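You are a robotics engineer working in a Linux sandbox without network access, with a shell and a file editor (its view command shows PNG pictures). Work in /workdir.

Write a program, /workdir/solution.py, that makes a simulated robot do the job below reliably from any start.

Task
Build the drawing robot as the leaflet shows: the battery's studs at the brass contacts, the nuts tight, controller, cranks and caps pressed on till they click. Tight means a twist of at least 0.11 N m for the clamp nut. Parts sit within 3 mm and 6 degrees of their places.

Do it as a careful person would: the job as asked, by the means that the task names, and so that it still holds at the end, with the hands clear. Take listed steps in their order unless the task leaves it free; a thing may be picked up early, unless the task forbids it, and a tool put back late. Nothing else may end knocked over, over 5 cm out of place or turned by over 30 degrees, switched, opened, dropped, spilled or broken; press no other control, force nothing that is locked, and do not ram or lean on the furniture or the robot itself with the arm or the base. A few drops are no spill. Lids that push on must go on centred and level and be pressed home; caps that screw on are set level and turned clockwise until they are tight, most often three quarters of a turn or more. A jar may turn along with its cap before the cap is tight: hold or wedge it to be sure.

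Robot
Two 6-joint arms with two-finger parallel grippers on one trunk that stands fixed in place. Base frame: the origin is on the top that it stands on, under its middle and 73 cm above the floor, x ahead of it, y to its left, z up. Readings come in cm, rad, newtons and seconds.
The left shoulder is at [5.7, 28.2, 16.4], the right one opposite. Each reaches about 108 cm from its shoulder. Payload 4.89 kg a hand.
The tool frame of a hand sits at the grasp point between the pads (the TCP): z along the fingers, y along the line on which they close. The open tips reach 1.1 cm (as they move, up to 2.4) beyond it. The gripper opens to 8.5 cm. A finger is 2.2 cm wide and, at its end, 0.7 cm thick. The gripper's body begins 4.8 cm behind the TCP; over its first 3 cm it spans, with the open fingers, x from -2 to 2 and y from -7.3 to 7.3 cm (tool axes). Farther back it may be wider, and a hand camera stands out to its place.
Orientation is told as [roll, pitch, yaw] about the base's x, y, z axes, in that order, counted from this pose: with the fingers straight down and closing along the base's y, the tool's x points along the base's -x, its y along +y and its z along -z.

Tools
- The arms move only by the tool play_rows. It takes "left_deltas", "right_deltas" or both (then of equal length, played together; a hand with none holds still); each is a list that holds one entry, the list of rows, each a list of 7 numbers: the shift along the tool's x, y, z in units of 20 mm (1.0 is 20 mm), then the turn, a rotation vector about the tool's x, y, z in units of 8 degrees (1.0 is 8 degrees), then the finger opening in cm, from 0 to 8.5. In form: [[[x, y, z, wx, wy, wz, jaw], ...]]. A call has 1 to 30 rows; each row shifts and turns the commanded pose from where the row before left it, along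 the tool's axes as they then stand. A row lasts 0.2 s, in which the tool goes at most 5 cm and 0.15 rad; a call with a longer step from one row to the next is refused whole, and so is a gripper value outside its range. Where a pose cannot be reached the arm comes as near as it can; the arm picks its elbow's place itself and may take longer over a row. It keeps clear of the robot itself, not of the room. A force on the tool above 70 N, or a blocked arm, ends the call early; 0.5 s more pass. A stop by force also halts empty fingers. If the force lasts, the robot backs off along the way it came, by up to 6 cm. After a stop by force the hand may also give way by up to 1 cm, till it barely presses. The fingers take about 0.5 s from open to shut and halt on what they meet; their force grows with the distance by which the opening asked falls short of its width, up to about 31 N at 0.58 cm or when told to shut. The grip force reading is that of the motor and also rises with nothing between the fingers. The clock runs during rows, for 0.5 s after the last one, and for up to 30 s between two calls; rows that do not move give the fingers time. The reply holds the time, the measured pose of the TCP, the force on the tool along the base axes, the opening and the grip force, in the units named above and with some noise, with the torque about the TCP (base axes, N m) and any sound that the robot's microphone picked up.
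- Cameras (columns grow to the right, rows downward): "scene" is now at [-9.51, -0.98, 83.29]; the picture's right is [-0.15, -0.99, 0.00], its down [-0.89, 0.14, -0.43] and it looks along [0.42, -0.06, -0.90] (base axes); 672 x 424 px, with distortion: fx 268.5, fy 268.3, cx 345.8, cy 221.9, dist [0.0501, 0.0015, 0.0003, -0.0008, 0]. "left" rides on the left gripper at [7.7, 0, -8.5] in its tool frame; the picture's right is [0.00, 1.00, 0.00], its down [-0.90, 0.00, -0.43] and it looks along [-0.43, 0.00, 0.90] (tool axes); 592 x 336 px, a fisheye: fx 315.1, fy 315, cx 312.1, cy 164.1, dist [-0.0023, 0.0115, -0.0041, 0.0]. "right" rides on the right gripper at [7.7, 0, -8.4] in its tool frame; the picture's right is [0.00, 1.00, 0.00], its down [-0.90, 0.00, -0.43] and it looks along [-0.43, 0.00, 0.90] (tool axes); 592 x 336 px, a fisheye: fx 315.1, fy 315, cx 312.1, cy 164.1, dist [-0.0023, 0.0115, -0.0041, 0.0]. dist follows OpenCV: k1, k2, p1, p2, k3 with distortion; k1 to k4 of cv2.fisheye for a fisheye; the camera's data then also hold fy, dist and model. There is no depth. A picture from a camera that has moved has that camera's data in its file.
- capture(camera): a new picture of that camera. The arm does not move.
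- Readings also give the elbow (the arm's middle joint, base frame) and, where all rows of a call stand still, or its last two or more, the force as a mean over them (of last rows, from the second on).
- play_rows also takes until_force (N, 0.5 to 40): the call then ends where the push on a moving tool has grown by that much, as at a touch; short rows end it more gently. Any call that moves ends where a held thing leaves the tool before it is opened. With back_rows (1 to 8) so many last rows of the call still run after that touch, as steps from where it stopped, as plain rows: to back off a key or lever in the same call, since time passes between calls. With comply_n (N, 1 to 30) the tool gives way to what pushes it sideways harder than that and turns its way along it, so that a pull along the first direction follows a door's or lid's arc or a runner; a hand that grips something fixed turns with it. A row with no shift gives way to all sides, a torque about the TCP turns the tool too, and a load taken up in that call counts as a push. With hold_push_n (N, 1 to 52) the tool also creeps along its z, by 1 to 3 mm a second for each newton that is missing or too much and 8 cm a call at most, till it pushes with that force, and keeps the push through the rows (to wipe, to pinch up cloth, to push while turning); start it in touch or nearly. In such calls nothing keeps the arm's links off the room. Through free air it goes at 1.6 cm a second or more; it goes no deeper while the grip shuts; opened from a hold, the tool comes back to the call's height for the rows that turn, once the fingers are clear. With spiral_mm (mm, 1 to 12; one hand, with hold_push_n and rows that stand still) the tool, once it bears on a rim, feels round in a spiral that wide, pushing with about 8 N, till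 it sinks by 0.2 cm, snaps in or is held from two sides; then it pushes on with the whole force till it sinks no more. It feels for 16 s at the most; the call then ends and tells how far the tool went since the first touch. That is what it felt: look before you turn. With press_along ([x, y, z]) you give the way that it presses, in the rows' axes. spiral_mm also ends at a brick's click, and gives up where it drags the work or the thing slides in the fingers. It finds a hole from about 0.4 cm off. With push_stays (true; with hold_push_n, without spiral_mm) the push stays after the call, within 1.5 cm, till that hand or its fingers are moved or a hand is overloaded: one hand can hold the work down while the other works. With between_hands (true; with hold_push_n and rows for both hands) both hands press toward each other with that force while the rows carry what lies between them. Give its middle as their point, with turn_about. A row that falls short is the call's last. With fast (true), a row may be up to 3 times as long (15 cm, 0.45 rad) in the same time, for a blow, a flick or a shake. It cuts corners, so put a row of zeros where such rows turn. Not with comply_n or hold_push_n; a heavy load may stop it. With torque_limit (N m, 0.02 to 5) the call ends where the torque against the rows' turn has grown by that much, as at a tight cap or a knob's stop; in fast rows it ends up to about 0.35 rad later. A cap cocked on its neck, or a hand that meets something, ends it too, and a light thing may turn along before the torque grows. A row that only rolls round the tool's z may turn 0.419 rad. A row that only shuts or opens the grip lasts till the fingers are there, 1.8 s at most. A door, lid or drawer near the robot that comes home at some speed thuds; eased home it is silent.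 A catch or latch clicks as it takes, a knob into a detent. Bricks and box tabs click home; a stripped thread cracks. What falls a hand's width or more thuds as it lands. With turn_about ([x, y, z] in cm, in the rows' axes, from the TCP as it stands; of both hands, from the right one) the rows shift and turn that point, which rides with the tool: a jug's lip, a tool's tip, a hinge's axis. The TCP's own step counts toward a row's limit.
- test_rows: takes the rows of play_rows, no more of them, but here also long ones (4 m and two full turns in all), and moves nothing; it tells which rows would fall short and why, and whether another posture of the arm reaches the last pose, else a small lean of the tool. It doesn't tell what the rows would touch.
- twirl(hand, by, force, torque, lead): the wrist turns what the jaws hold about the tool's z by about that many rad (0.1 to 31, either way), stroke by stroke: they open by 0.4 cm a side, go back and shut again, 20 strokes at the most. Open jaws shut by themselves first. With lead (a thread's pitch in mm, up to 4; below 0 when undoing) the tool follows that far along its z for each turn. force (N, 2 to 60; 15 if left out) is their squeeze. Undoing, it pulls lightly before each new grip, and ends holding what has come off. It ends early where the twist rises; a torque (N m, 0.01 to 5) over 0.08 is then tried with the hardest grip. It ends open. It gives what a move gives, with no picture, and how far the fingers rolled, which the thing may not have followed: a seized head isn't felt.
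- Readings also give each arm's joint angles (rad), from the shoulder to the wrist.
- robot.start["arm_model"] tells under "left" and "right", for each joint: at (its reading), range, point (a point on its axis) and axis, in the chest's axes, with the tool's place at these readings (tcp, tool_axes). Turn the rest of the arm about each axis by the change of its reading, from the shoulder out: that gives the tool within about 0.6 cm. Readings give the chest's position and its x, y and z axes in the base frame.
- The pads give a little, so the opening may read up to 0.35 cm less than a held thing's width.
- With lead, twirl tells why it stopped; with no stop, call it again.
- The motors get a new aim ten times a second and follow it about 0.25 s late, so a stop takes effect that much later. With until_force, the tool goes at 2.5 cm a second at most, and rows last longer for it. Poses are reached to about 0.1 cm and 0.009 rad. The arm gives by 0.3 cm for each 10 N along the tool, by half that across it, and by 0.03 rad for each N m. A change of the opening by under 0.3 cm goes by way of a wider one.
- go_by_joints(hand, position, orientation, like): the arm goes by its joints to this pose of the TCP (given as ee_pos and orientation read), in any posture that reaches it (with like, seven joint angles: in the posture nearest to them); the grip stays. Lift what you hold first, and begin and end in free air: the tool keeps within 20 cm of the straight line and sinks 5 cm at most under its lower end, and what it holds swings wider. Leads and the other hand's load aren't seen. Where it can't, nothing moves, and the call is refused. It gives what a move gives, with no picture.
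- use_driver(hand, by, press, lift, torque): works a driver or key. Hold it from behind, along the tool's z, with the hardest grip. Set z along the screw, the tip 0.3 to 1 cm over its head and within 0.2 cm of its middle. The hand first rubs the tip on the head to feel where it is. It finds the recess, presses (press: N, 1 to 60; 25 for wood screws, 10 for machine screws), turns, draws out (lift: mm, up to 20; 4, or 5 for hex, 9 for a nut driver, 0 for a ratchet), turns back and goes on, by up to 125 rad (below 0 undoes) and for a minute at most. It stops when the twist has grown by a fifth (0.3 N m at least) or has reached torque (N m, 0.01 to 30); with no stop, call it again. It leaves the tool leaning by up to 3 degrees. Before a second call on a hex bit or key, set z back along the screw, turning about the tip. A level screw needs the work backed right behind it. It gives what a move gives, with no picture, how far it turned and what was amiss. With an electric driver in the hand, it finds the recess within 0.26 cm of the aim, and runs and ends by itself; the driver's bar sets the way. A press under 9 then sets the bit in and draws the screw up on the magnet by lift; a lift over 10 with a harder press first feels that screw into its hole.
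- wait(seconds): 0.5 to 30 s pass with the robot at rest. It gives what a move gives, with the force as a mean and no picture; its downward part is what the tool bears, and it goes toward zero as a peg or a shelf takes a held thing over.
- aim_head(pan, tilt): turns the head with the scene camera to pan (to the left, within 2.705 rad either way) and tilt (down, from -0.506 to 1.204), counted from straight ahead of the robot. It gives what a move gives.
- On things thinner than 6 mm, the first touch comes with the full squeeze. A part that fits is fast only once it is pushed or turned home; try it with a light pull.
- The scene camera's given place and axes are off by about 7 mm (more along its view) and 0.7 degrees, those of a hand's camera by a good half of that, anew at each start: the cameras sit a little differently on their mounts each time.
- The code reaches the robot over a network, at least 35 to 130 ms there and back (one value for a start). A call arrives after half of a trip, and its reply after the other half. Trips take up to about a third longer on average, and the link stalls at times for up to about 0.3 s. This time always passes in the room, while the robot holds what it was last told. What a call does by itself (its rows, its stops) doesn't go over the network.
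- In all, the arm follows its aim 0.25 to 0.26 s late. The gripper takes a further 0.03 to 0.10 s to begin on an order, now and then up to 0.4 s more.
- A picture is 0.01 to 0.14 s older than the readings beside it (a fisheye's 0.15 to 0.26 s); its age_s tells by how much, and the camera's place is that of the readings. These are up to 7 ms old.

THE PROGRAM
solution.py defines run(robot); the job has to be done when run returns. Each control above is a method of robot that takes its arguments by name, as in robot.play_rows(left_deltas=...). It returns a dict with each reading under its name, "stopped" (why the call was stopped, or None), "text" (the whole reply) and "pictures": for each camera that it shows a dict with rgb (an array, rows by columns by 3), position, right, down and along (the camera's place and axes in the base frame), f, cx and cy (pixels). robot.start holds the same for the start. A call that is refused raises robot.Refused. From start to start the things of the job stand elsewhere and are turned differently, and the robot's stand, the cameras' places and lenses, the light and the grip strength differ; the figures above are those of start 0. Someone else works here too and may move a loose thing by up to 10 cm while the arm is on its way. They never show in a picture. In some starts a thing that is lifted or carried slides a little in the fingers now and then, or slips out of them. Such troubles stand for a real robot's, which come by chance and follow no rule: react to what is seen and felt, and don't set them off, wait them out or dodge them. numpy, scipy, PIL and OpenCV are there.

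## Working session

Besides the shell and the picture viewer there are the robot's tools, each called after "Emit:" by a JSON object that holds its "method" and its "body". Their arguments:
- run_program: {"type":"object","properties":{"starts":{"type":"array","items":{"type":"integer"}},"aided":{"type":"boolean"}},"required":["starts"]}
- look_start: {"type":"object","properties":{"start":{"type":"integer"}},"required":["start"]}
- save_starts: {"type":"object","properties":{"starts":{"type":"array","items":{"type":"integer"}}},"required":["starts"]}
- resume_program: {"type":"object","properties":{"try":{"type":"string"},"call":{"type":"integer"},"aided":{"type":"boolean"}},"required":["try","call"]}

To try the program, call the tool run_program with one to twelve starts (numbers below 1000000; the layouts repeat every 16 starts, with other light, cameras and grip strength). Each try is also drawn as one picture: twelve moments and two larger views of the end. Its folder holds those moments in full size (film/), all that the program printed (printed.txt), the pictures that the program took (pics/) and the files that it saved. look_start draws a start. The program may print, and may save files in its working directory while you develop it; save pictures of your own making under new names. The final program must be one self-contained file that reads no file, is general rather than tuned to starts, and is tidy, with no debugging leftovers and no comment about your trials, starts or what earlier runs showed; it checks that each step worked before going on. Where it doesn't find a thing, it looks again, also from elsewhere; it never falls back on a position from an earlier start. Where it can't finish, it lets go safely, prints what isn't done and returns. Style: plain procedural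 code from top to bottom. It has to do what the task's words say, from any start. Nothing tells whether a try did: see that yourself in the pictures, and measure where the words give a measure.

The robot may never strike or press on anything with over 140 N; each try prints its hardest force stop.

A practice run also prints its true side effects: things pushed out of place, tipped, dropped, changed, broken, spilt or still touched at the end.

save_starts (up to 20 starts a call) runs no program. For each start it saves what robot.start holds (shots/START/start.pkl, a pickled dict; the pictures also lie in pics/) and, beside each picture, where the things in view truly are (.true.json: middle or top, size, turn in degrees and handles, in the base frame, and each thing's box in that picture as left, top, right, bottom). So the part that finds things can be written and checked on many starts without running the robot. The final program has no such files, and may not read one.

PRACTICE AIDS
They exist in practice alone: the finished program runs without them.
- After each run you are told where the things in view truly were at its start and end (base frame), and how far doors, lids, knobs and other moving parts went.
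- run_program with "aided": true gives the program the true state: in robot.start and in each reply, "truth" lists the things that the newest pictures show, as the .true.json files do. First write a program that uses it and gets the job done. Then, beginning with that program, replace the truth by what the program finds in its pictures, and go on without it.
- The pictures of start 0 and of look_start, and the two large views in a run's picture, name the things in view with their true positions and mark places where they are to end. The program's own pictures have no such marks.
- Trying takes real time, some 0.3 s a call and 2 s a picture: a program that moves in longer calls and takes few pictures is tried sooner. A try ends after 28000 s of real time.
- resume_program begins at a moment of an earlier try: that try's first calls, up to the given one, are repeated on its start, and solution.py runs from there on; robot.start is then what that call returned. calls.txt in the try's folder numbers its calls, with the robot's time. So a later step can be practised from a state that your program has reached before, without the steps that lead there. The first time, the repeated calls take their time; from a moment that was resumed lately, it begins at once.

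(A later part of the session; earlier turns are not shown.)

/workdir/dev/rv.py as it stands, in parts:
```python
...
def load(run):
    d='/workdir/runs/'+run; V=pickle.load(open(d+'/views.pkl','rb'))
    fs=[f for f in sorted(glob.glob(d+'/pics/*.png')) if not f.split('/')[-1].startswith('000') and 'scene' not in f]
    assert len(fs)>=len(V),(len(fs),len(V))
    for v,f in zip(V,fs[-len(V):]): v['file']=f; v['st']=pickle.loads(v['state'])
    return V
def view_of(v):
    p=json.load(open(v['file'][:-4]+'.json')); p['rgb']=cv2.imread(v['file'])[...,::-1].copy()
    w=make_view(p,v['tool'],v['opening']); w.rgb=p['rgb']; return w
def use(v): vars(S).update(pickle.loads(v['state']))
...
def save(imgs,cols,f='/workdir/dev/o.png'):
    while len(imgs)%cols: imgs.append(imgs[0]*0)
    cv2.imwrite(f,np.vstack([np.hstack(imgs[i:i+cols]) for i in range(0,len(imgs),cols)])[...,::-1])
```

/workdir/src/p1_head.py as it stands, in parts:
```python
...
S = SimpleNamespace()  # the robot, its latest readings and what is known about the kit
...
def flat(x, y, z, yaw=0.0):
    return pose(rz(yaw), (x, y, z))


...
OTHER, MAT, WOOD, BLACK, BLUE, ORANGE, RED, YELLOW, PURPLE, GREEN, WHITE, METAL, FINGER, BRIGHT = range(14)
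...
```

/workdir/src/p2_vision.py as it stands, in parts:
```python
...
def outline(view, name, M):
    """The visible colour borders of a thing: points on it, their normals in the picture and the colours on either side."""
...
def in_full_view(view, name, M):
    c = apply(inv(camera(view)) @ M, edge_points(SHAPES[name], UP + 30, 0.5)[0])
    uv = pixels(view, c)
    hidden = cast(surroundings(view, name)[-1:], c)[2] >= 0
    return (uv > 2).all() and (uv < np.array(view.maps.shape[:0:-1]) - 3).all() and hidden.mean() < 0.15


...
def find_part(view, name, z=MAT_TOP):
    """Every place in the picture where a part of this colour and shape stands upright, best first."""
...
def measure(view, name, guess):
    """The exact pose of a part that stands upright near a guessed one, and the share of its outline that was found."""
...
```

Emit:
{"method": "run_program", "body": {"starts": [0,1,2,3,4,7], "aided": true}}

```text
start 0: the program ran to its end; ended at 681 s after 357 calls; force stops 0; side effects: none; picture: runs/015_start0/film.png
truly, at the start (base frame, cm): blue servo middle [14.8, -7.1, 3.3], turned 45.0 degrees; blue link middle [4.9, -22.6, 1.4], turned -45.0 degrees; orange servo middle [38.2, 16.3, 3.3], turned 45.0 degrees; orange link middle [53.7, 26.2, 1.4], turned -45.0 degrees; servo bar middle [23.0, -31.5, 1.4], turned 45.0 degrees; elbow spacer middle [53.7, 16.3, 1.4], turned 45.0 degrees; drawing tile middle [52.3, 3.5, 1.5], turned 45.0 degrees; pen carriage middle [58.0, 10.6, 3.9], turned 45.0 degrees; plotter pen middle [62.9, 15.6, 5.6], turned 45.0 degrees; block battery middle [17.0, -26.9, 1.8], turned 135.0 degrees; plotter controller middle [27.2, -20.2, 1.7], turned 45.0 degrees; clamp nut middle [6.7, -13.1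, 1.6], turned 45.0 degrees; clamp nut middle [44.2, 24.4, 1.6], turned 45.0 degrees; blue crank middle [19.6, -14.4, 2.3], turned 45.0 degrees; orange crank middle [45.5, 11.5, 2.8], turned 45.0 degrees; blue elbow cap middle [10.3, -18.7, 1.6], turned 45.0 degrees
truly, at the end (base frame, cm): blue servo middle [26.5, 0.4, 4.2], turned 46.0 degrees; blue link middle [31.4, -5.7, 7.3], turned -1.0 degrees; orange servo middle [30.7, 4.6, 4.2], turned 44.0 degrees; orange link middle [53.7, 26.2, 1.4], turned -45.0 degrees; servo bar middle [27.8, 3.4, 5.9], turned 45.0 degrees; elbow spacer middle [36.6, 5.7, 7.3], turned 81.0 degrees; drawing tile middle [36.8, -5.7, 2.4], turned 45.0 degrees; pen carriage middle [37.0, -5.8, 6.0], turned -1.0 degrees; plotter pen middle [62.9, 15.6, 5.6], turned 45.0 degrees; block battery middle [41.1, -0.7, 2.7], turned 45.0 degrees; plotter controller middle [31.8, -10.1, 2.6], turned 45.0 degrees; clamp nut middle [32.0, 7.7, 7.1], turned 29.0 degrees; clamp nut middle [23.4, -1.0, 7.1], turned -5.0 degrees; blue crank middle [26.3, -2.7, 7.2], turned 46.0 degrees; orange crank middle [33.8, 4.8, 7.7], turned 44.0 degrees; blue elbow cap middle [10.2, -18.7, 1.6], turned 45.0 degrees
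Stopped: the orange link was not found

start 1: the program ran to its end; ended at 746 s after 372 calls; force stops 0; side effects: none; picture: runs/015_start1/film.png
truly, at the start (base frame, cm): blue servo middle [42.4, -20.5, 3.3], turned 135.0 degrees; blue link middle [58.0, -30.4, 1.4], turned 45.0 degrees; orange servo middle [19.1, 2.8, 3.3], turned 135.0 degrees; orange link middle [9.2, 18.4, 1.4], turned 45.0 degrees; servo bar middle [66.8, -12.4, 1.4], turned 135.0 degrees; elbow spacer middle [19.1, 18.4, 1.4], turned 135.0 degrees; drawing tile middle [31.8, 17.0, 1.5], turned 135.0 degrees; pen carriage middle [24.7, 22.6, 3.9], turned 135.0 degrees; plotter pen middle [19.8, 27.6, 5.6], turned 135.0 degrees; block battery middle [62.2, -18.4, 1.8], turned -135.0 degrees; plotter controller middle [55.5, -8.1, 1.7], turned 135.0 degrees; clamp nut middle [48.4, -28.6, 1.6], turned 135.0 degrees; clamp nut middle [11.0, 8.8, 1.6], turned 135.0 degrees; blue crank middle [49.8, -15.8, 2.3], turned 135.0 degrees; orange crank middle [23.8, 10.2, 2.8], turned 135.0 degrees; blue elbow cap middle [54.1, -25.1, 1.6], turned 135.0 degrees
truly, at the end (base frame, cm): blue servo middle [35.0, -8.9, 4.2], turned 136.0 degrees; blue link middle [41.0, -4.0, 7.3], turned 89.0 degrees; orange servo middle [30.7, -4.6, 4.2], turned 134.0 degrees; orange link middle [35.6, 1.5, 8.3], turned 1.0 degrees; servo bar middle [31.9, -7.6, 5.9], turned 135.0 degrees; elbow spacer middle [29.6, 1.3, 7.2], turned 106.0 degrees; drawing tile middle [41.0, 1.5, 2.4], turned -45.0 degrees; pen carriage middle [41.2, 1.5, 6.0], turned 148.0 degrees; plotter pen middle [41.2, 1.6, 7.7], turned 74.0 degrees; block battery middle [36.0, 5.9, 2.7], turned 135.0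 degrees; plotter controller middle [45.4, -3.5, 2.6], turned 135.0 degrees; clamp nut middle [36.3, -11.9, 7.1], turned 58.0 degrees; clamp nut middle [27.6, -3.3, 7.1], turned 61.0 degrees; blue crank middle [38.1, -9.1, 7.2], turned 136.0 degrees; orange crank middle [30.5, -1.4, 7.7], turned 134.0 degrees; blue elbow cap middle [40.9, -10.0, 8.5], turned 150.0 degrees

start 2: the program ran to its end; ended at 812 s after 441 calls; force stops 0; side effects: none; picture: runs/015_start2/film.png
truly, at the start (base frame, cm): blue servo middle [14.8, -7.1, 3.3], turned 45.0 degrees; blue link middle [4.9, -22.6, 1.4], turned -45.0 degrees; orange servo middle [38.2, 16.3, 3.3], turned 45.0 degrees; orange link middle [53.7, 26.2, 1.4], turned -45.0 degrees; servo bar middle [23.0, -31.5, 1.4], turned 45.0 degrees; elbow spacer middle [53.7, 16.3, 1.4], turned 45.0 degrees; drawing tile middle [52.3, 3.5, 1.5], turned 45.0 degrees; pen carriage middle [58.0, 10.6, 3.9], turned 45.0 degrees; plotter pen middle [62.9, 15.6, 5.6], turned 45.0 degrees; block battery middle [17.0, -26.9, 1.8], turned 135.0 degrees; plotter controller middle [27.2, -20.2, 1.7], turned 45.0 degrees; clamp nut middle [6.7, -13.1, 1.6], turned 45.0 degrees; clamp nut middle [44.2, 24.4, 1.6], turned 45.0 degrees; blue crank middle [19.6, -14.4, 2.3], turned 45.0 degrees; orange crank middle [45.5, 11.5, 2.8], turned 45.0 degrees; blue elbow cap middle [10.3, -18.7, 1.6], turned 45.0 degrees
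truly, at the end (base frame, cm): blue servo middle [26.5, 0.4, 4.2], turned 45.0 degrees; blue link middle [31.3, -5.5, 7.3], turned 0.0 degrees; orange servo middle [30.8, 4.7, 4.2], turned 45.0 degrees; orange link middle [36.8, -0.1, 8.3], turned -90.0 degrees; servo bar middle [27.8, 3.4, 5.9], turned 45.0 degrees; elbow spacer middle [36.7, 5.8, 7.2], turned 74.0 degrees; drawing tile middle [36.9, -5.6, 2.4], turned 45.0 degrees; pen carriage middle [36.9, -5.6, 6.0], turned 90.0 degrees; plotter pen middle [36.9, -5.6, 7.7], turned -15.0 degrees; block battery middle [41.2, -0.7, 2.7], turned 45.0 degrees; plotter controller middle [31.9, -10.0, 2.6], turned 45.0 degrees; clamp nut middle [32.1, 7.7, 7.1], turned -46.0 degrees; clamp nut middle [23.5, -0.9, 7.1], turned 27.0 degrees; blue crank middle [26.2, -2.7, 7.2], turned 45.0 degrees; orange crank middle [34.0, 5.0, 7.7], turned 44.0 degrees; blue elbow cap middle [25.3, -5.5, 8.5], turned 61.0 degrees

start 3: the program ran to its end; ended at 895 s after 507 calls; force stops 0; side effects: none; picture: runs/015_start3/film.png
truly, at the start (base frame, cm): blue servo middle [21.9, 0.0, 3.3], turned 45.0 degrees; blue link middle [12.0, -15.5, 1.4], turned -45.0 degrees; orange servo middle [45.3, 23.3, 3.3], turned 45.0 degrees; orange link middle [60.8, 33.3, 1.4], turned -45.0 degrees; servo bar middle [30.1, -24.4, 1.4], turned 45.0 degrees; elbow spacer middle [60.8, 23.3, 1.4], turned 45.0 degrees; drawing tile middle [59.4, 10.6, 1.5], turned 45.0 degrees; pen carriage middle [65.1, 17.7, 3.9], turned 45.0 degrees; plotter pen middle [70.0, 22.6, 5.6], turned 45.0 degrees; block battery middle [24.0, -19.8, 1.8], turned 135.0 degrees; plotter controller middle [34.3, -13.1, 1.7],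 turned 45.0 degrees; clamp nut middle [13.8, -6.0, 1.6], turned 45.0 degrees; clamp nut middle [51.3, 31.5, 1.6], turned 45.0 degrees; blue crank middle [26.6, -7.3, 2.3], turned 45.0 degrees; orange crank middle [52.6, 18.6, 2.8], turned 45.0 degrees; blue elbow cap middle [17.3, -11.7, 1.6], turned 45.0 degrees
truly, at the end (base frame, cm): blue servo middle [33.5, 7.4, 4.2], turned 45.0 degrees; blue link middle [38.4, 1.5, 7.3], turned 0.0 degrees; orange servo middle [37.8, 11.8, 4.2], turned 45.0 degrees; orange link middle [43.8, 7.0, 8.3], turned -89.0 degrees; servo bar middle [34.7, 10.4, 5.9], turned 45.0 degrees; elbow spacer middle [43.7, 13.0, 7.2], turned 92.0 degrees; drawing tile middle [43.8, 1.4, 2.4], turned 45.0 degrees; pen carriage middle [44.0, 1.5, 6.0], turned 91.0 degrees; plotter pen middle [44.0, 1.5, 7.7], turned 105.0 degrees; block battery middle [48.2, 6.4, 2.7], turned 45.0 degrees; plotter controller middle [38.9, -3.0, 2.6], turned 45.0 degrees; clamp nut middle [39.1, 14.7, 7.1], turned 42.0 degrees; clamp nut middle [30.5, 6.1, 7.1], turned 2.0 degrees; blue crank middle [33.3, 4.3, 7.2], turned 46.0 degrees; orange crank middle [40.9, 12.0, 7.7], turned 45.0 degrees; blue elbow cap middle [32.4, 1.6, 8.5], turned 72.0 degrees

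start 4: the program ran to its end; ended at 863 s after 479 calls; force stops 0; side effects: none; picture: runs/015_start4/film.png
truly, at the start (base frame, cm): blue servo middle [14.8, -7.1, 3.3], turned 45.0 degrees; blue link middle [4.9, -22.6, 1.4], turned -45.0 degrees; orange servo middle [38.2, 16.3, 3.3], turned 45.0 degrees; orange link middle [53.7, 26.2, 1.4], turned -45.0 degrees; servo bar middle [23.0, -31.5, 1.4], turned 45.0 degrees; elbow spacer middle [53.7, 16.3, 1.4], turned 45.0 degrees; drawing tile middle [52.3, 3.5, 1.5], turned 45.0 degrees; pen carriage middle [58.0, 10.6, 3.9], turned 45.0 degrees; plotter pen middle [62.9, 15.6, 5.6], turned 45.0 degrees; block battery middle [17.0, -26.9, 1.8], turned 135.0 degrees; plotter controller middle [27.2, -20.2, 1.7], turned 45.0 degrees; clamp nut middle [6.7, -13.1, 1.6], turned 45.0 degrees; clamp nut middle [44.2, 24.4, 1.6], turned 45.0 degrees; blue crank middle [19.6, -14.4, 2.3], turned 45.0 degrees; orange crank middle [45.5, 11.5, 2.8], turned 45.0 degrees; blue elbow cap middle [10.3, -18.7, 1.6], turned 45.0 degrees
truly, at the end (base frame, cm): blue servo middle [26.5, 0.3, 4.2], turned 46.0 degrees; blue link middle [31.3, -5.7, 7.3], turned 0.0 degrees; orange servo middle [30.8, 4.7, 4.2], turned 44.0 degrees; orange link middle [36.7, -0.1, 8.3], turned -90.0 degrees; servo bar middle [27.7, 3.3, 5.9], turned 45.0 degrees; elbow spacer middle [36.7, 5.8, 7.2], turned 15.0 degrees; drawing tile middle [36.8, -5.7, 2.4], turned 45.0 degrees; pen carriage middle [36.8, -5.7, 6.0], turned 90.0 degrees; plotter pen middle [36.8, -5.8, 7.7], turned 90.0 degrees; block battery middle [41.2, -0.7, 2.7], turned 45.0 degrees; plotter controller middle [31.9, -10.1, 2.6],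 turned 46.0 degrees; clamp nut middle [23.4, -1.0, 7.1], turned 29.0 degrees; clamp nut middle [32.1, 7.7, 7.1], turned 27.0 degrees; blue crank middle [26.2, -2.8, 7.2], turned 45.0 degrees; orange crank middle [33.9, 4.9, 7.7], turned 45.0 degrees; blue elbow cap middle [25.3, -5.6, 8.5], turned 120.0 degrees

start 7: the program ran to its end; ended at 892 s after 503 calls; force stops 0; side effects: none; picture: runs/015_start7/film.png
truly, at the start (base frame, cm): blue servo middle [21.9, 0.0, 3.3], turned 45.0 degrees; blue link middle [12.0, -15.5, 1.4], turned -45.0 degrees; orange servo middle [45.3, 23.3, 3.3], turned 45.0 degrees; orange link middle [60.8, 33.3, 1.4], turned -45.0 degrees; servo bar middle [30.1, -24.4, 1.4], turned 45.0 degrees; elbow spacer middle [60.8, 23.3, 1.4], turned 45.0 degrees; drawing tile middle [59.4, 10.6, 1.5], turned 45.0 degrees; pen carriage middle [65.1, 17.7, 3.9], turned 45.0 degrees; plotter pen middle [70.0, 22.6, 5.6], turned 45.0 degrees; block battery middle [24.0, -19.8, 1.8], turned 135.0 degrees; plotter controller middle [34.3, -13.1, 1.7], turned 45.0 degrees; clamp nut middle [13.8, -6.0, 1.6], turned 45.0 degrees; clamp nut middle [51.3, 31.5, 1.6], turned 45.0 degrees; blue crank middle [26.6, -7.3, 2.3], turned 45.0 degrees; orange crank middle [52.6, 18.6, 2.8], turned 45.0 degrees; blue elbow cap middle [17.3, -11.7, 1.6], turned 45.0 degrees
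truly, at the end (base frame, cm): blue servo middle [33.5, 7.4, 4.2], turned 45.0 degrees; blue link middle [38.3, 1.5, 7.3], turned 0.0 degrees; orange servo middle [37.8, 11.7, 4.2], turned 45.0 degrees; orange link middle [43.8, 7.0, 8.3], turned -90.0 degrees; servo bar middle [34.8, 10.5, 5.9], turned 45.0 degrees; elbow spacer middle [43.7, 12.9, 7.2], turned 60.0 degrees; drawing tile middle [43.9, 1.4, 2.4], turned 45.0 degrees; pen carriage middle [43.8, 1.5, 6.0], turned -60.0 degrees; plotter pen middle [43.8, 1.5, 7.7], turned 105.0 degrees; block battery middle [48.2, 6.4, 2.7], turned 45.0 degrees; plotter controller middle [38.9, -3.0, 2.6], turned 45.0 degrees; clamp nut middle [30.5, 6.1, 7.1], turned 31.0 degrees; clamp nut middle [39.1, 14.7, 7.1], turned 30.0 degrees; blue crank middle [33.3, 4.3, 7.2], turned 46.0 degrees; orange crank middle [41.0, 12.0, 7.7], turned 45.0 degrees; blue elbow cap middle [32.3, 1.5, 8.5], turned 0.0 degrees
```

```bash
cd /workdir; ls runs | tail -8; grep -H '!!!!' runs/015_*/log.txt | cut -c1-200; sed -n '/CHECKPOINT orange link$/,$p' runs/015_start2/log.txt | cut -c1-200 | grep -v FINAL
```

```text
014_start1
014_start3
015_start0
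015_start1
015_start2
015_start3
015_start4
015_start7
runs/015_start2/log.txt:279 651s !!!! blocked -0.171
runs/015_start3/log.txt:384 756s !!!! not home
runs/015_start3/log.txt:394 768s !!!! not home
runs/015_start3/log.txt:402 777s !!!! not home
runs/015_start7/log.txt:305 670s !!!! blocked -0.16
310 682s == CHECKPOINT orange link
312 686s grasp orange link True lean 0 dir 90
313 686s measured 0.878 [ 34.48  11.03  -0.88 -89.89] T[-0.1  0.1  0. ] y-45 t0
316 692s closed 1.2 25.5 [-0.2, 0.1, 0.1]
317 692s grip 0.78 [ 0.02 -0.06 -0.  ] free 0.75 [ 0.02 -0.05  0.  ] [-0.01 -0.   -0.  ] T[-0.1  0.1 -0. ] y-45 t0
319 695s == CHECKPOINT orange link over
320 695s grip 0.92 [ 0.03 -0.01 -0.  ] free 0.91 [ 0.05 -0.02 -0.14] [-0.01  0.01 -0.  ] T[-0.  0. -0.] y-89 t0
327 702s   hop [0. 0. 0.] False [ 0.03 -0.09 -0.04] [0.3, -0.2, -0.5] [0.02, 0.02, 0.0]
329 704s   hop [0. 0. 0.] False [-0.04  0.04 -0.02] [-0.4, 0.4, -0.4] [-0.01, 0.01, 0.0]
330 705s    level off [0.06 0.01 0.41] F [-0.6, 0.5, -0.9] T [-0.03, 0.02, 0.04] jaw 1.2
331 706s    down off [0.03 0.02 0.05] F [-0.9, 0.9, 0.0] T [0.04, -0.03, 0.03] jaw 1.2
335 710s placed orange link 0.88 [   8.12    2.64    6.   -133.73] goal [   8.11    2.77    6.   -133.7 ] T[-0.   0.1  0. ] y-89 t0
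335 710s == CHECKPOINT pen
337 712s grasp pen True lean 0 dir 105
338 712s measured 0.711 [33.5  -8.97 -0.88  0.  ] T[-0.1  0.1 -0. ] y45 t0
341 718s closed 1.04 26.2 [0.2, 0.3, 0.3]
342 718s grip 0.55 [-0.06 -0.09 -0.  ] free 0.61 [ 0.02 -0.08  0.29] [ 0.    0.04 -0.  ] T[-0.1  0.1 -0. ] y45 t0
344 722s == CHECKPOINT pen over
345 722s grip 0.72 [ 0.02  0.13 -0.  ] free 0.74 [ 0.15  0.13 -0.05] [-0.    0.01  0.  ] T[-0.   0.2  0. ] y-15 t0
349 728s   hop [0. 0. 0.] False [ 0.07 -0.01  0.11] [0.2, -0.1, -0.4] [0.01, 0.0, -0.01]
350 732s    down off [ 0.08  0.03 -0.01] F [0.1, 0.5, 0.5] T [-0.01, 0.02, -0.02] jaw 1.04
354 735s placed pen 0.64 [  0.17  -5.61   1.2  -59.87] goal [  0.17  -5.54   1.2  -44.9 ] T[-0.   0.2  0. ] y-15 t0
354 735s == CHECKPOINT orange cap
356 739s grasp orange cap True lean 0 dir 105
357 739s measured 0.892 [27.99  4.05 -0.88  0.  ] T-
360 744s closed 1.61 25.9 [0.1, 0.6, 0.4]
361 744s grip 0.92 [-0.04 -0.08  0.  ] free 0.92 [-0.03 -0.07 -0.02] [-0. -0. -0.] T-
363 747s == CHECKPOINT orange cap over
364 747s grip 1.00 [ 0.03  0.05 -0.  ] free 1.00 [ 0.05  0.05 -0.02] [-0.  0. -0.] T-
367 751s   hop [0. 0. 0.] True [ 0.06 -0.08  0.29] [0.0, 0.2, 1.1] [-0.02, 0.01, -0.04]
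370 755s   hop [-0.  0.  0.] True [-0.01 -0.04  0.27] [-0.1, 0.0, 0.9] [-0.01, -0.01, 0.01]
373 758s   hop [0.13 0.   0.  ] False [ 0.11 -0.09  0.12] [0.1, 0.4, 0.0] [0.02, 0.0, -0.02]
374 758s    TEXT play_rows heard: snap
374 760s    pushed off [ 0.16 -0.09 -0.09] F [-0.9, -0.1, 1.3] T [-0.02, 0.0, -0.04] jaw 1.53
378 764s placed orange cap 1.00 [ 8.16  2.62  7.   -0.  ] goal [  8.07   2.72   7.   -44.9 ] T-
378 764s == CHECKPOINT blue cap
379 764s    TEST right hand would fall short: row 10 (row 10: the arm would meet the robot's body; short by 1.1 cm and 0.0 rad; no clear posture reaches the last pose from here; it does with the tool 
380 764s    TEST right hand would fall short: row 10 (row 10: the arm would meet the robot's body; short by 1.1 cm and 0.0 rad; no clear posture reaches the last pose from here; it does with the tool 
381 764s    TEST right hand would fall short: row 10 (row 10: the arm would meet the robot's body; short by 1.1 cm and 0.0 rad; no clear posture reaches the last pose from here; it does with the tool 
382 764s    TEST right hand would fall short: row 10 (row 10: the arm would meet the robot's body; short by 1.1 cm and 0.0 rad; no clear posture reaches the last pose from here; it does with the tool 
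383 764s    TEST right hand would fall short: row 10 (row 10: the arm would meet the robot's body; short by 1.1 cm and 0.0 rad; no clear posture reaches the last pose from here; it does with the tool 
384 764s    TEST right hand would fall short: row 10 (row 10: the arm would meet the robot's body; short by 1.1 cm and 0.0 rad; no clear posture reaches the last pose from here; it does with the tool 
385 764s    TEST right hand would fall short: row 10 (row 10: the arm would meet the robot's body; short by 1.1 cm and 0.0 rad; no clear posture reaches the last pose from here; it does with the tool 
386 764s    TEST right hand would fall short: row 10 (row 10: the arm would meet the robot's body; short by 1.1 cm and 0.0 rad; no clear posture reaches the last pose from here; it does with the tool 
387 764s    TEST right hand would fall short: row 10 (row 10: the arm would meet the robot's body; short by 1.1 cm and 0.0 rad; no clear posture reaches the last pose from here; it does with the tool 
388 764s    TEST right hand would fall short: row 11 (row 11: the arm would meet the robot's body; short by 1.1 cm and 0.0 rad; no clear posture reaches the last pose from here; it does with the tool 
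389 764s    TEST right hand would fall short: row 11 (row 11: the arm would meet the robot's body; short by 1.1 cm and 0.0 rad; no clear posture reaches the last pose from here; it does with the tool 
390 764s    TEST right hand would fall short: row 13 (row 13: the arm would meet the robot's body; short by 0.8 cm and 0.0 rad; no clear posture reaches the last pose from here; it does with the tool 
391 764s    TEST right hand would fall short: row 13 (row 13: the arm would meet the robot's body; short by 0.8 cm and 0.0 rad; no clear posture reaches the last pose from here; it does with the tool 
392 764s    TEST right hand would fall short: row 15 (row 15: the arm would meet the robot's body; short by 0.9 cm and 0.0 rad; no clear posture reaches the last pose from here; it does with the tool 
393 764s    TEST right hand would fall short: row 16 (row 16: the arm would meet the robot's body; short by 0.9 cm and 0.0 rad; no clear posture reaches the last pose from here; it does with the tool 
394 764s    TEST right hand would fall short: row 18 (row 18: the arm would meet the robot's body; short by 1.1 cm and 0.0 rad; no clear posture reaches the last pose from here; it does with the tool 
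395 764s    TEST right hand would fall short: row 20 (row 20: the arm would meet the robot's body; short by 0.7 cm and 0.0 rad; no clear posture reaches the last pose from here; it does with the tool 
396 764s    TEST right hand would fall short: row 22 (row 22: the arm would meet the robot's body; short by 0.9 cm and 0.0 rad; no clear posture reaches the last pose from here; it does with the tool 
397 764s    TEST right hand would fall short: row 24 (row 24: the arm would meet the robot's body; short by 0.9 cm and 0.0 rad; no clear posture reaches the last pose from here; it does with the tool 
398 764s    TEST right hand would fall short: row 26 (row 26: the arm would meet the robot's body; short by 0.9 cm and 0.0 rad; no clear posture reaches the last pose from here; it does with the tool 
399 764s    TEST right hand would fall short: row 28 (row 28: the arm would meet the robot's body; short by 1.1 cm and 0.0 rad; no clear posture reaches the last pose from here; it does with the tool 
400 764s    TEST right hand would fall short: row 15 (row 15: the arm would meet the robot's body; short by 0.8 cm and 0.017 rad; no clear posture reaches the last pose from here; it does with the too
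401 764s    TEST right hand would fall short: row 16 (row 16: the arm would meet the robot's body; short by 0.9 cm and 0.017 rad; no clear posture reaches the last pose from here; it does with the too
403 771s grasp blue cap True lean 7 dir 75
404 771s measured 0.844 [-28.02   3.95  -0.88   0.  ] T[-0.1  0.1  0.1] y45 t0
406 776s closed 1.57 26.0 [0.4, -0.2, 0.3]
407 776s grip 0.85 [-0.06 -0.01  0.01] free 0.85 [-0.06 -0.01  0.01] [-0.  0.  0.] T[-0.1  0.1  0.1] y45 t0
409 778s == CHECKPOINT blue cap over
410 778s grip 0.74 [-0.08 -0.07  0.01] free 0.70 [-0.08 -0.07  0.01] [ 0.  0. -0.] T[-0.1  0.2  0.2] y60 t0
413 783s   hop [0. 0. 0.] True [-0.09  0.04  0.26] [-0.4, 0.2, 0.9] [0.02, -0.01, 0.04]
419 789s   hop [-0.  0.  0.] True [-0.07 -0.01  0.29] [-0.4, -0.3, 1.2] [0.02, 0.01, -0.01]
422 792s   hop [0.13 0.   0.  ] True [0.23 0.05 0.25] [-0.5, 0.1, 0.6] [0.01, 0.04, 0.0]
428 798s   hop [-0.1   0.09  0.  ] True [-0.06  0.15  0.24] [0.0, -0.1, 1.1] [-0.01, -0.03, -0.03]
432 802s   hop [ 0.01 -0.13  0.  ] False [ 0.   -0.12  0.14] [-0.1, 0.3, 0.8] [0.02, -0.02, 0.01]
433 804s    pushed off [-0.14 -0.07  0.05] F [-0.9, -0.6, 2.8] T [-0.01, 0.01, 0.03] jaw 1.57
434 804s    TEXT play_rows heard: snap
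434 806s    pushed off [-0.24 -0.06 -0.11] F [-0.3, -1.4, 2.8] T [0.06, -0.01, 0.03] jaw 1.59
438 809s placed blue cap 0.94 [-8.08  2.7   6.   15.04] goal [ -7.91   2.67   6.   -44.9 ] T[-0.   0.1  0.2] y61 t1
438 809s END ['tile', 'battery', 'controller', 'orange servo', 'blue servo', 'bar', 'first nut', 'second nut', 'orange crank', 'blue crank', 'spacer', 'carriage', 'blue link', 'orange link', 'pen', 'o
```

View /workdir/runs/015_start2/film.png

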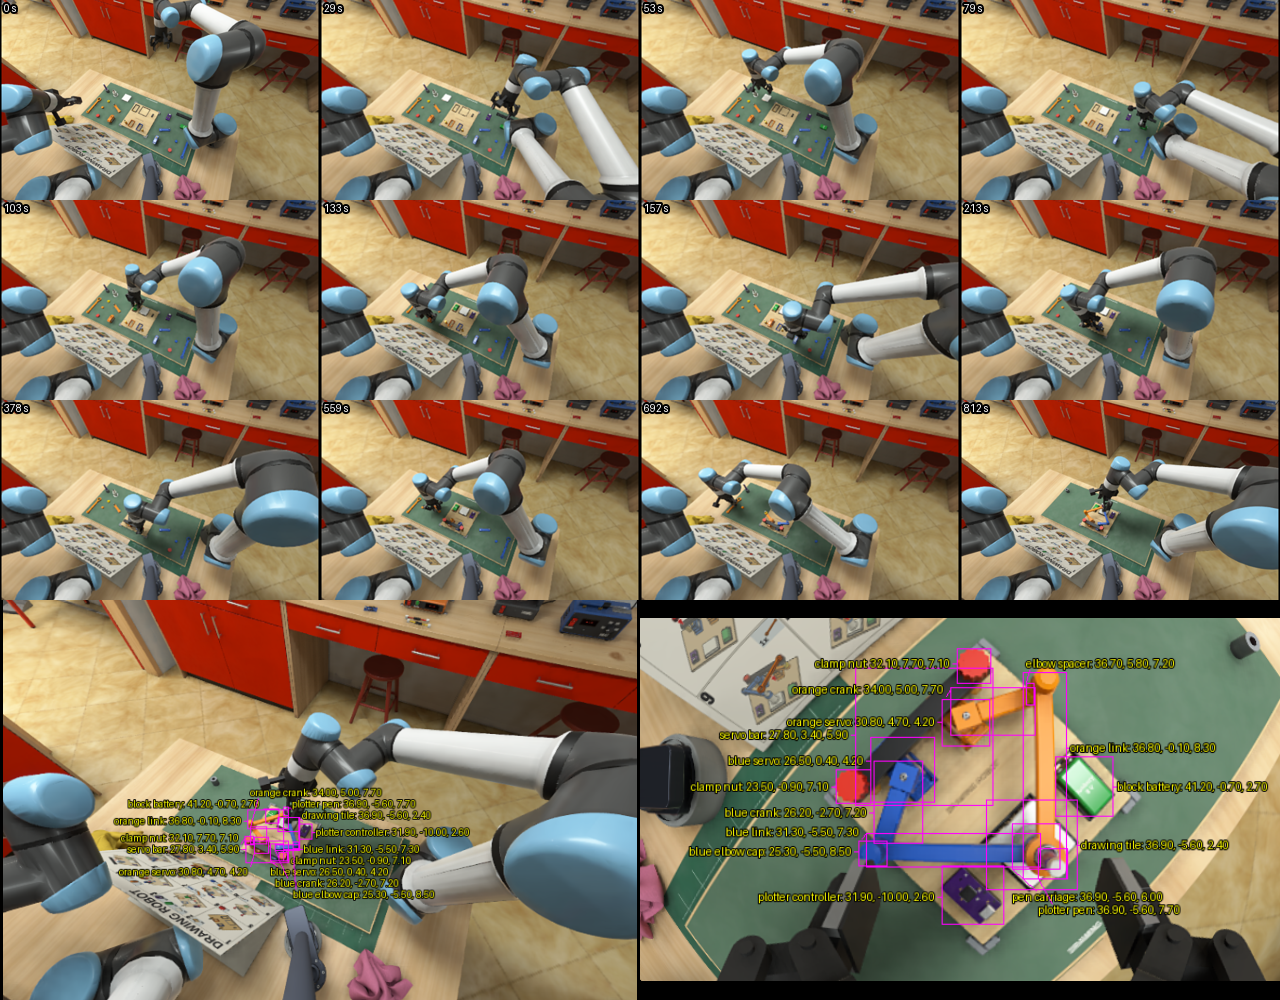

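```bash
cd /workdir; for d in runs/014_* runs/015_*; do echo $d $(stat -c '%y' $d/solution.py $d/log.txt $d/film.png | cut -c12-19); done; head -30 runs/015_start0/log.txt | cut -c1-160; tail -22 runs/015_start0/log.txt | head -8 | cut -c1-200; sed -n '/CHECKPOINT pen$/,/CHECKPOINT orange cap$/p' runs/015_start3/log.txt | cut -c1-200
```

```text
runs/014_start0 21:45:45 22:03:57 00:00:00
runs/014_start1 21:45:48 22:06:20 00:00:00
runs/014_start3 21:45:47 23:01:39 00:00:00
runs/015_start0 23:08:13 23:32:18 00:00:00
runs/015_start1 23:09:15 23:35:06 00:00:00
runs/015_start2 23:09:33 23:36:39 00:00:00
runs/015_start3 23:08:15 23:38:30 00:00:00
runs/015_start4 23:08:15 23:37:37 00:00:00
runs/015_start7 23:08:14 23:38:25 00:00:00
4 9s calib 0.868 [32.997 -1.775] 44.675 [ 0.005  0.136 -0.368] [ 0.002 -0.004 -0.002]
7 12s calib 0.859 [32.805 -1.827] 44.795 [ 0.077  0.296 -0.3  ] [ 0.001 -0.006 -0.003]
10 15s calib 0.852 [32.811 -1.842] 44.937 [ 0.067  0.27  -0.325] [ 0.    -0.005 -0.004]
13 18s calib 0.855 [32.817 -1.84 ] 45.017 [ 0.03  0.25 -0.33] [-0.001 -0.004 -0.005]
16 22s calib 0.856 [32.818 -1.841] 45.082 [ 0.014  0.243 -0.323] [-0.001 -0.003 -0.006]
22 28s calib 0.794 [32.817 -1.841] 45.129 [-0.111  0.28  -0.333] [ 0.001  0.002 -0.006]
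22 28s spot bar [1.41] [-28.09 -14.18  -0.88  -2.41]
22 28s spot pen [1.38] [33.52 -9.06 -0.88  0.  ]
22 28s spot orange crank [1.75, 1.22] [ 15.99   1.51  -0.88 -25.21]
22 28s spot blue crank [1.6, 1.33, 1.28] [ -16.02    1.55   -0.88 -155.05]
22 28s spot carriage [1.8] [26.55 -9.09 -0.88  0.  ]
22 28s spot tile [1.67] [ 17.49 -10.05  -0.88  -0.55]
22 28s spot orange servo [1.68, 1.68] [16.58  8.99 -0.88  0.6 ]
22 28s spot blue servo [1.65] [-16.53   9.05  -0.88   0.31]
22 28s spot battery [1.54] [-29.21  -6.57  -0.88  96.34]
22 28s spot first nut [1.7, 1.67] [26.56 10.47 -0.88  0.  ]
22 28s spot second nut [1.67] [-26.62  10.54  -0.88   0.  ]
22 28s spot spacer [1.49] [27.58 -2.05 -0.88  0.  ]
22 28s spot orange cap [1.6] [28.06  3.94 -0.88  0.  ]
22 28s spot blue cap [1.57] [-28.09   4.03  -0.88   0.  ]
40 47s spot blue link [1.44] [-34.56  11.06  -0.88 -90.07]
40 47s spot controller [1.8] [-17.06  -9.03  -0.88  -0.04]
49 54s == CHECKPOINT tile
51 56s grasp tile True lean 0 dir 89
52 56s measured 0.79 [ 17.49 -10.05  -0.88  -0.  ] T[0. 0. 0.] y45 t0
55 62s closed 5.42 31.2 [-0.1, 0.9, 0.5]
56 62s grip 0.99 [-0.02 -0.14  0.01] free 0.99 [ 0.01 -0.14 -0.03] [-0.    0.03 -0.  ] T[0.  0.1 0. ] y45 t0
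58 65s == CHECKPOINT tile over
59 65s grip 0.59 [ 0.06 -0.01 -0.  ] free 0.83 [-0.09  0.01 -0.23] [-0.01  0.2  -0.01] T[0.1 0.1 0. ] y45 t0
62 70s    touch off [-0.01  0.01  0.31] F [0.6, 0.9, -0.1] T [0.0, 0.0, -0.01] jaw 5.42
321 656s placed blue link 0.94 [ -7.88   2.62   5.   -46.33] goal [ -7.77   2.56   5.   -46.33] T[0. 0. 0.] y-1 t0
321 656s   carriage 1.00 [  0.1   -5.72   1.2  -45.1 ] T[0.1 0.  0. ] y-1 t0
324 658s placed blue link 0.91 [ -7.88   2.61   5.   -46.31] goal [ -7.77   2.56   5.   -46.33] T[0. 0. 0.] y-1 t0
324 658s   carriage 0.88 [  0.1   -5.73   1.2  -45.1 ] T[0. 0. 0.] y-1 t0
324 658s == CHECKPOINT orange link
354 679s END ['tile', 'battery', 'controller', 'orange servo', 'blue servo', 'bar', 'first nut', 'second nut', 'orange crank', 'blue crank', 'spacer', 'carriage', 'blue link']
357 681s FINAL blue servo [-2.87  6.06  2.42] 1 tilt 0
357 681s FINAL blue link [-3.73 -1.72  5.52] -46 tilt 0
347 709s == CHECKPOINT pen
349 712s grasp pen True lean 7 dir 15
350 712s measured 0.466 [33.47 -8.87 -0.88  0.  ] T[ 0.1 -0.  -0. ] y45 t0
352 716s closed 1.02 39.7 [-0.3, 0.6, 0.6]
353 716s grip 0.60 [-0.06 -0.13 -0.01] free 0.69 [-0.63  0.02  0.22] [-0.02 -0.04 -0.  ] T[ 0.2 -0.   0. ] y45 t0
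355 720s == CHECKPOINT pen over
356 720s grip 0.52 [0.03 0.13 0.  ] free 0.59 [ 0.08  0.17 -0.05] [-0.01 -0.   -0.  ] T[ 0.  0. -0.] y105 t1
358 724s   hop [0. 0. 0.] False [0.08 0.06 0.03] [0.3, -1.0, -0.7] [0.0, 0.03, 0.02]
359 728s    down off [ 0.06 -0.07  0.03] F [0.0, 0.0, 1.6] T [0.02, -0.01, -0.01] jaw 1.02
363 731s placed pen 0.45 [ 0.06 -5.56  1.2  60.14] goal [  0.03  -5.72   1.2  -44.88] T[ 0.1 -0.   0. ] y105 t0
366 734s placed pen 0.57 [ 0.02 -5.69  1.2  60.14] goal [  0.03  -5.72   1.2  -44.88] T[0.  0.1 0. ] y105 t0
366 734s == CHECKPOINT orange cap
```

```bash
cd /workdir; for f in runs/015_*/log.txt; do echo $f; awk '/CHECKPOINT tile$/{p=1} p' $f | grep -E 'spot|blocked|LOST|not home' | cut -c1-150; done; cd dev; cat > t31.py <<'E'
from rv import *
V=load('015_start0')
imgs=[]
for v in V[5:16]:
    use(v); w=view_of(v)
    M=S.world['base']@flat(34.5,11,-0.88,-np.pi/2)
    X,n,s=outline(w,'orange link',M)
    if len(X)>50:
        print(v['call'],len(X),in_full_view(w,'orange link',M),measure(w,'orange link',M)[1],find_part(w,'orange link'))
        imgs.append(np.hstack([w.rgb,np.repeat(w.maps[ORANGE][...,None],3,2)]))
save(imgs[:4],1)
E
python3 t31.py
```

```text
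runs/015_start0/log.txt
runs/015_start1/log.txt
runs/015_start2/log.txt
279 651s !!!! blocked -0.171
runs/015_start3/log.txt
384 756s !!!! not home
394 768s !!!! not home
402 777s !!!! not home
runs/015_start4/log.txt
runs/015_start7/log.txt
62 76s spot battery [1.72] [-28.98  -6.49  -0.88  90.29]
305 670s !!!! blocked -0.16
19 338 True 0.46153846153846156 [(np.float64(1.0887792106916212), array([[ 0.704,  0.71 ,  0.   , 49.397],
       [-0.71 ,  0.704,  0.   , 30.346],
       [ 0.   ,  0.   ,  1.   ,  0.9  ],
       [ 0.   ,  0.   ,  0.   ,  1.   ]]))]
28 334 True 0.48502994011976047 [(np.float64(1.0676784711683582), array([[ 0.703,  0.711,  0.   , 49.521],
       [-0.711,  0.703,  0.   , 30.407],
       [ 0.   ,  0.   ,  1.   ,  0.9  ],
       [ 0.   ,  0.   ,  0.   ,  1.   ]]))]
31 191 False 0.9476439790575916 []
34 324 False 0.6296296296296297 []
37 354 True 0.2159090909090909 []
49 254 False 0.9145299145299145 []
```

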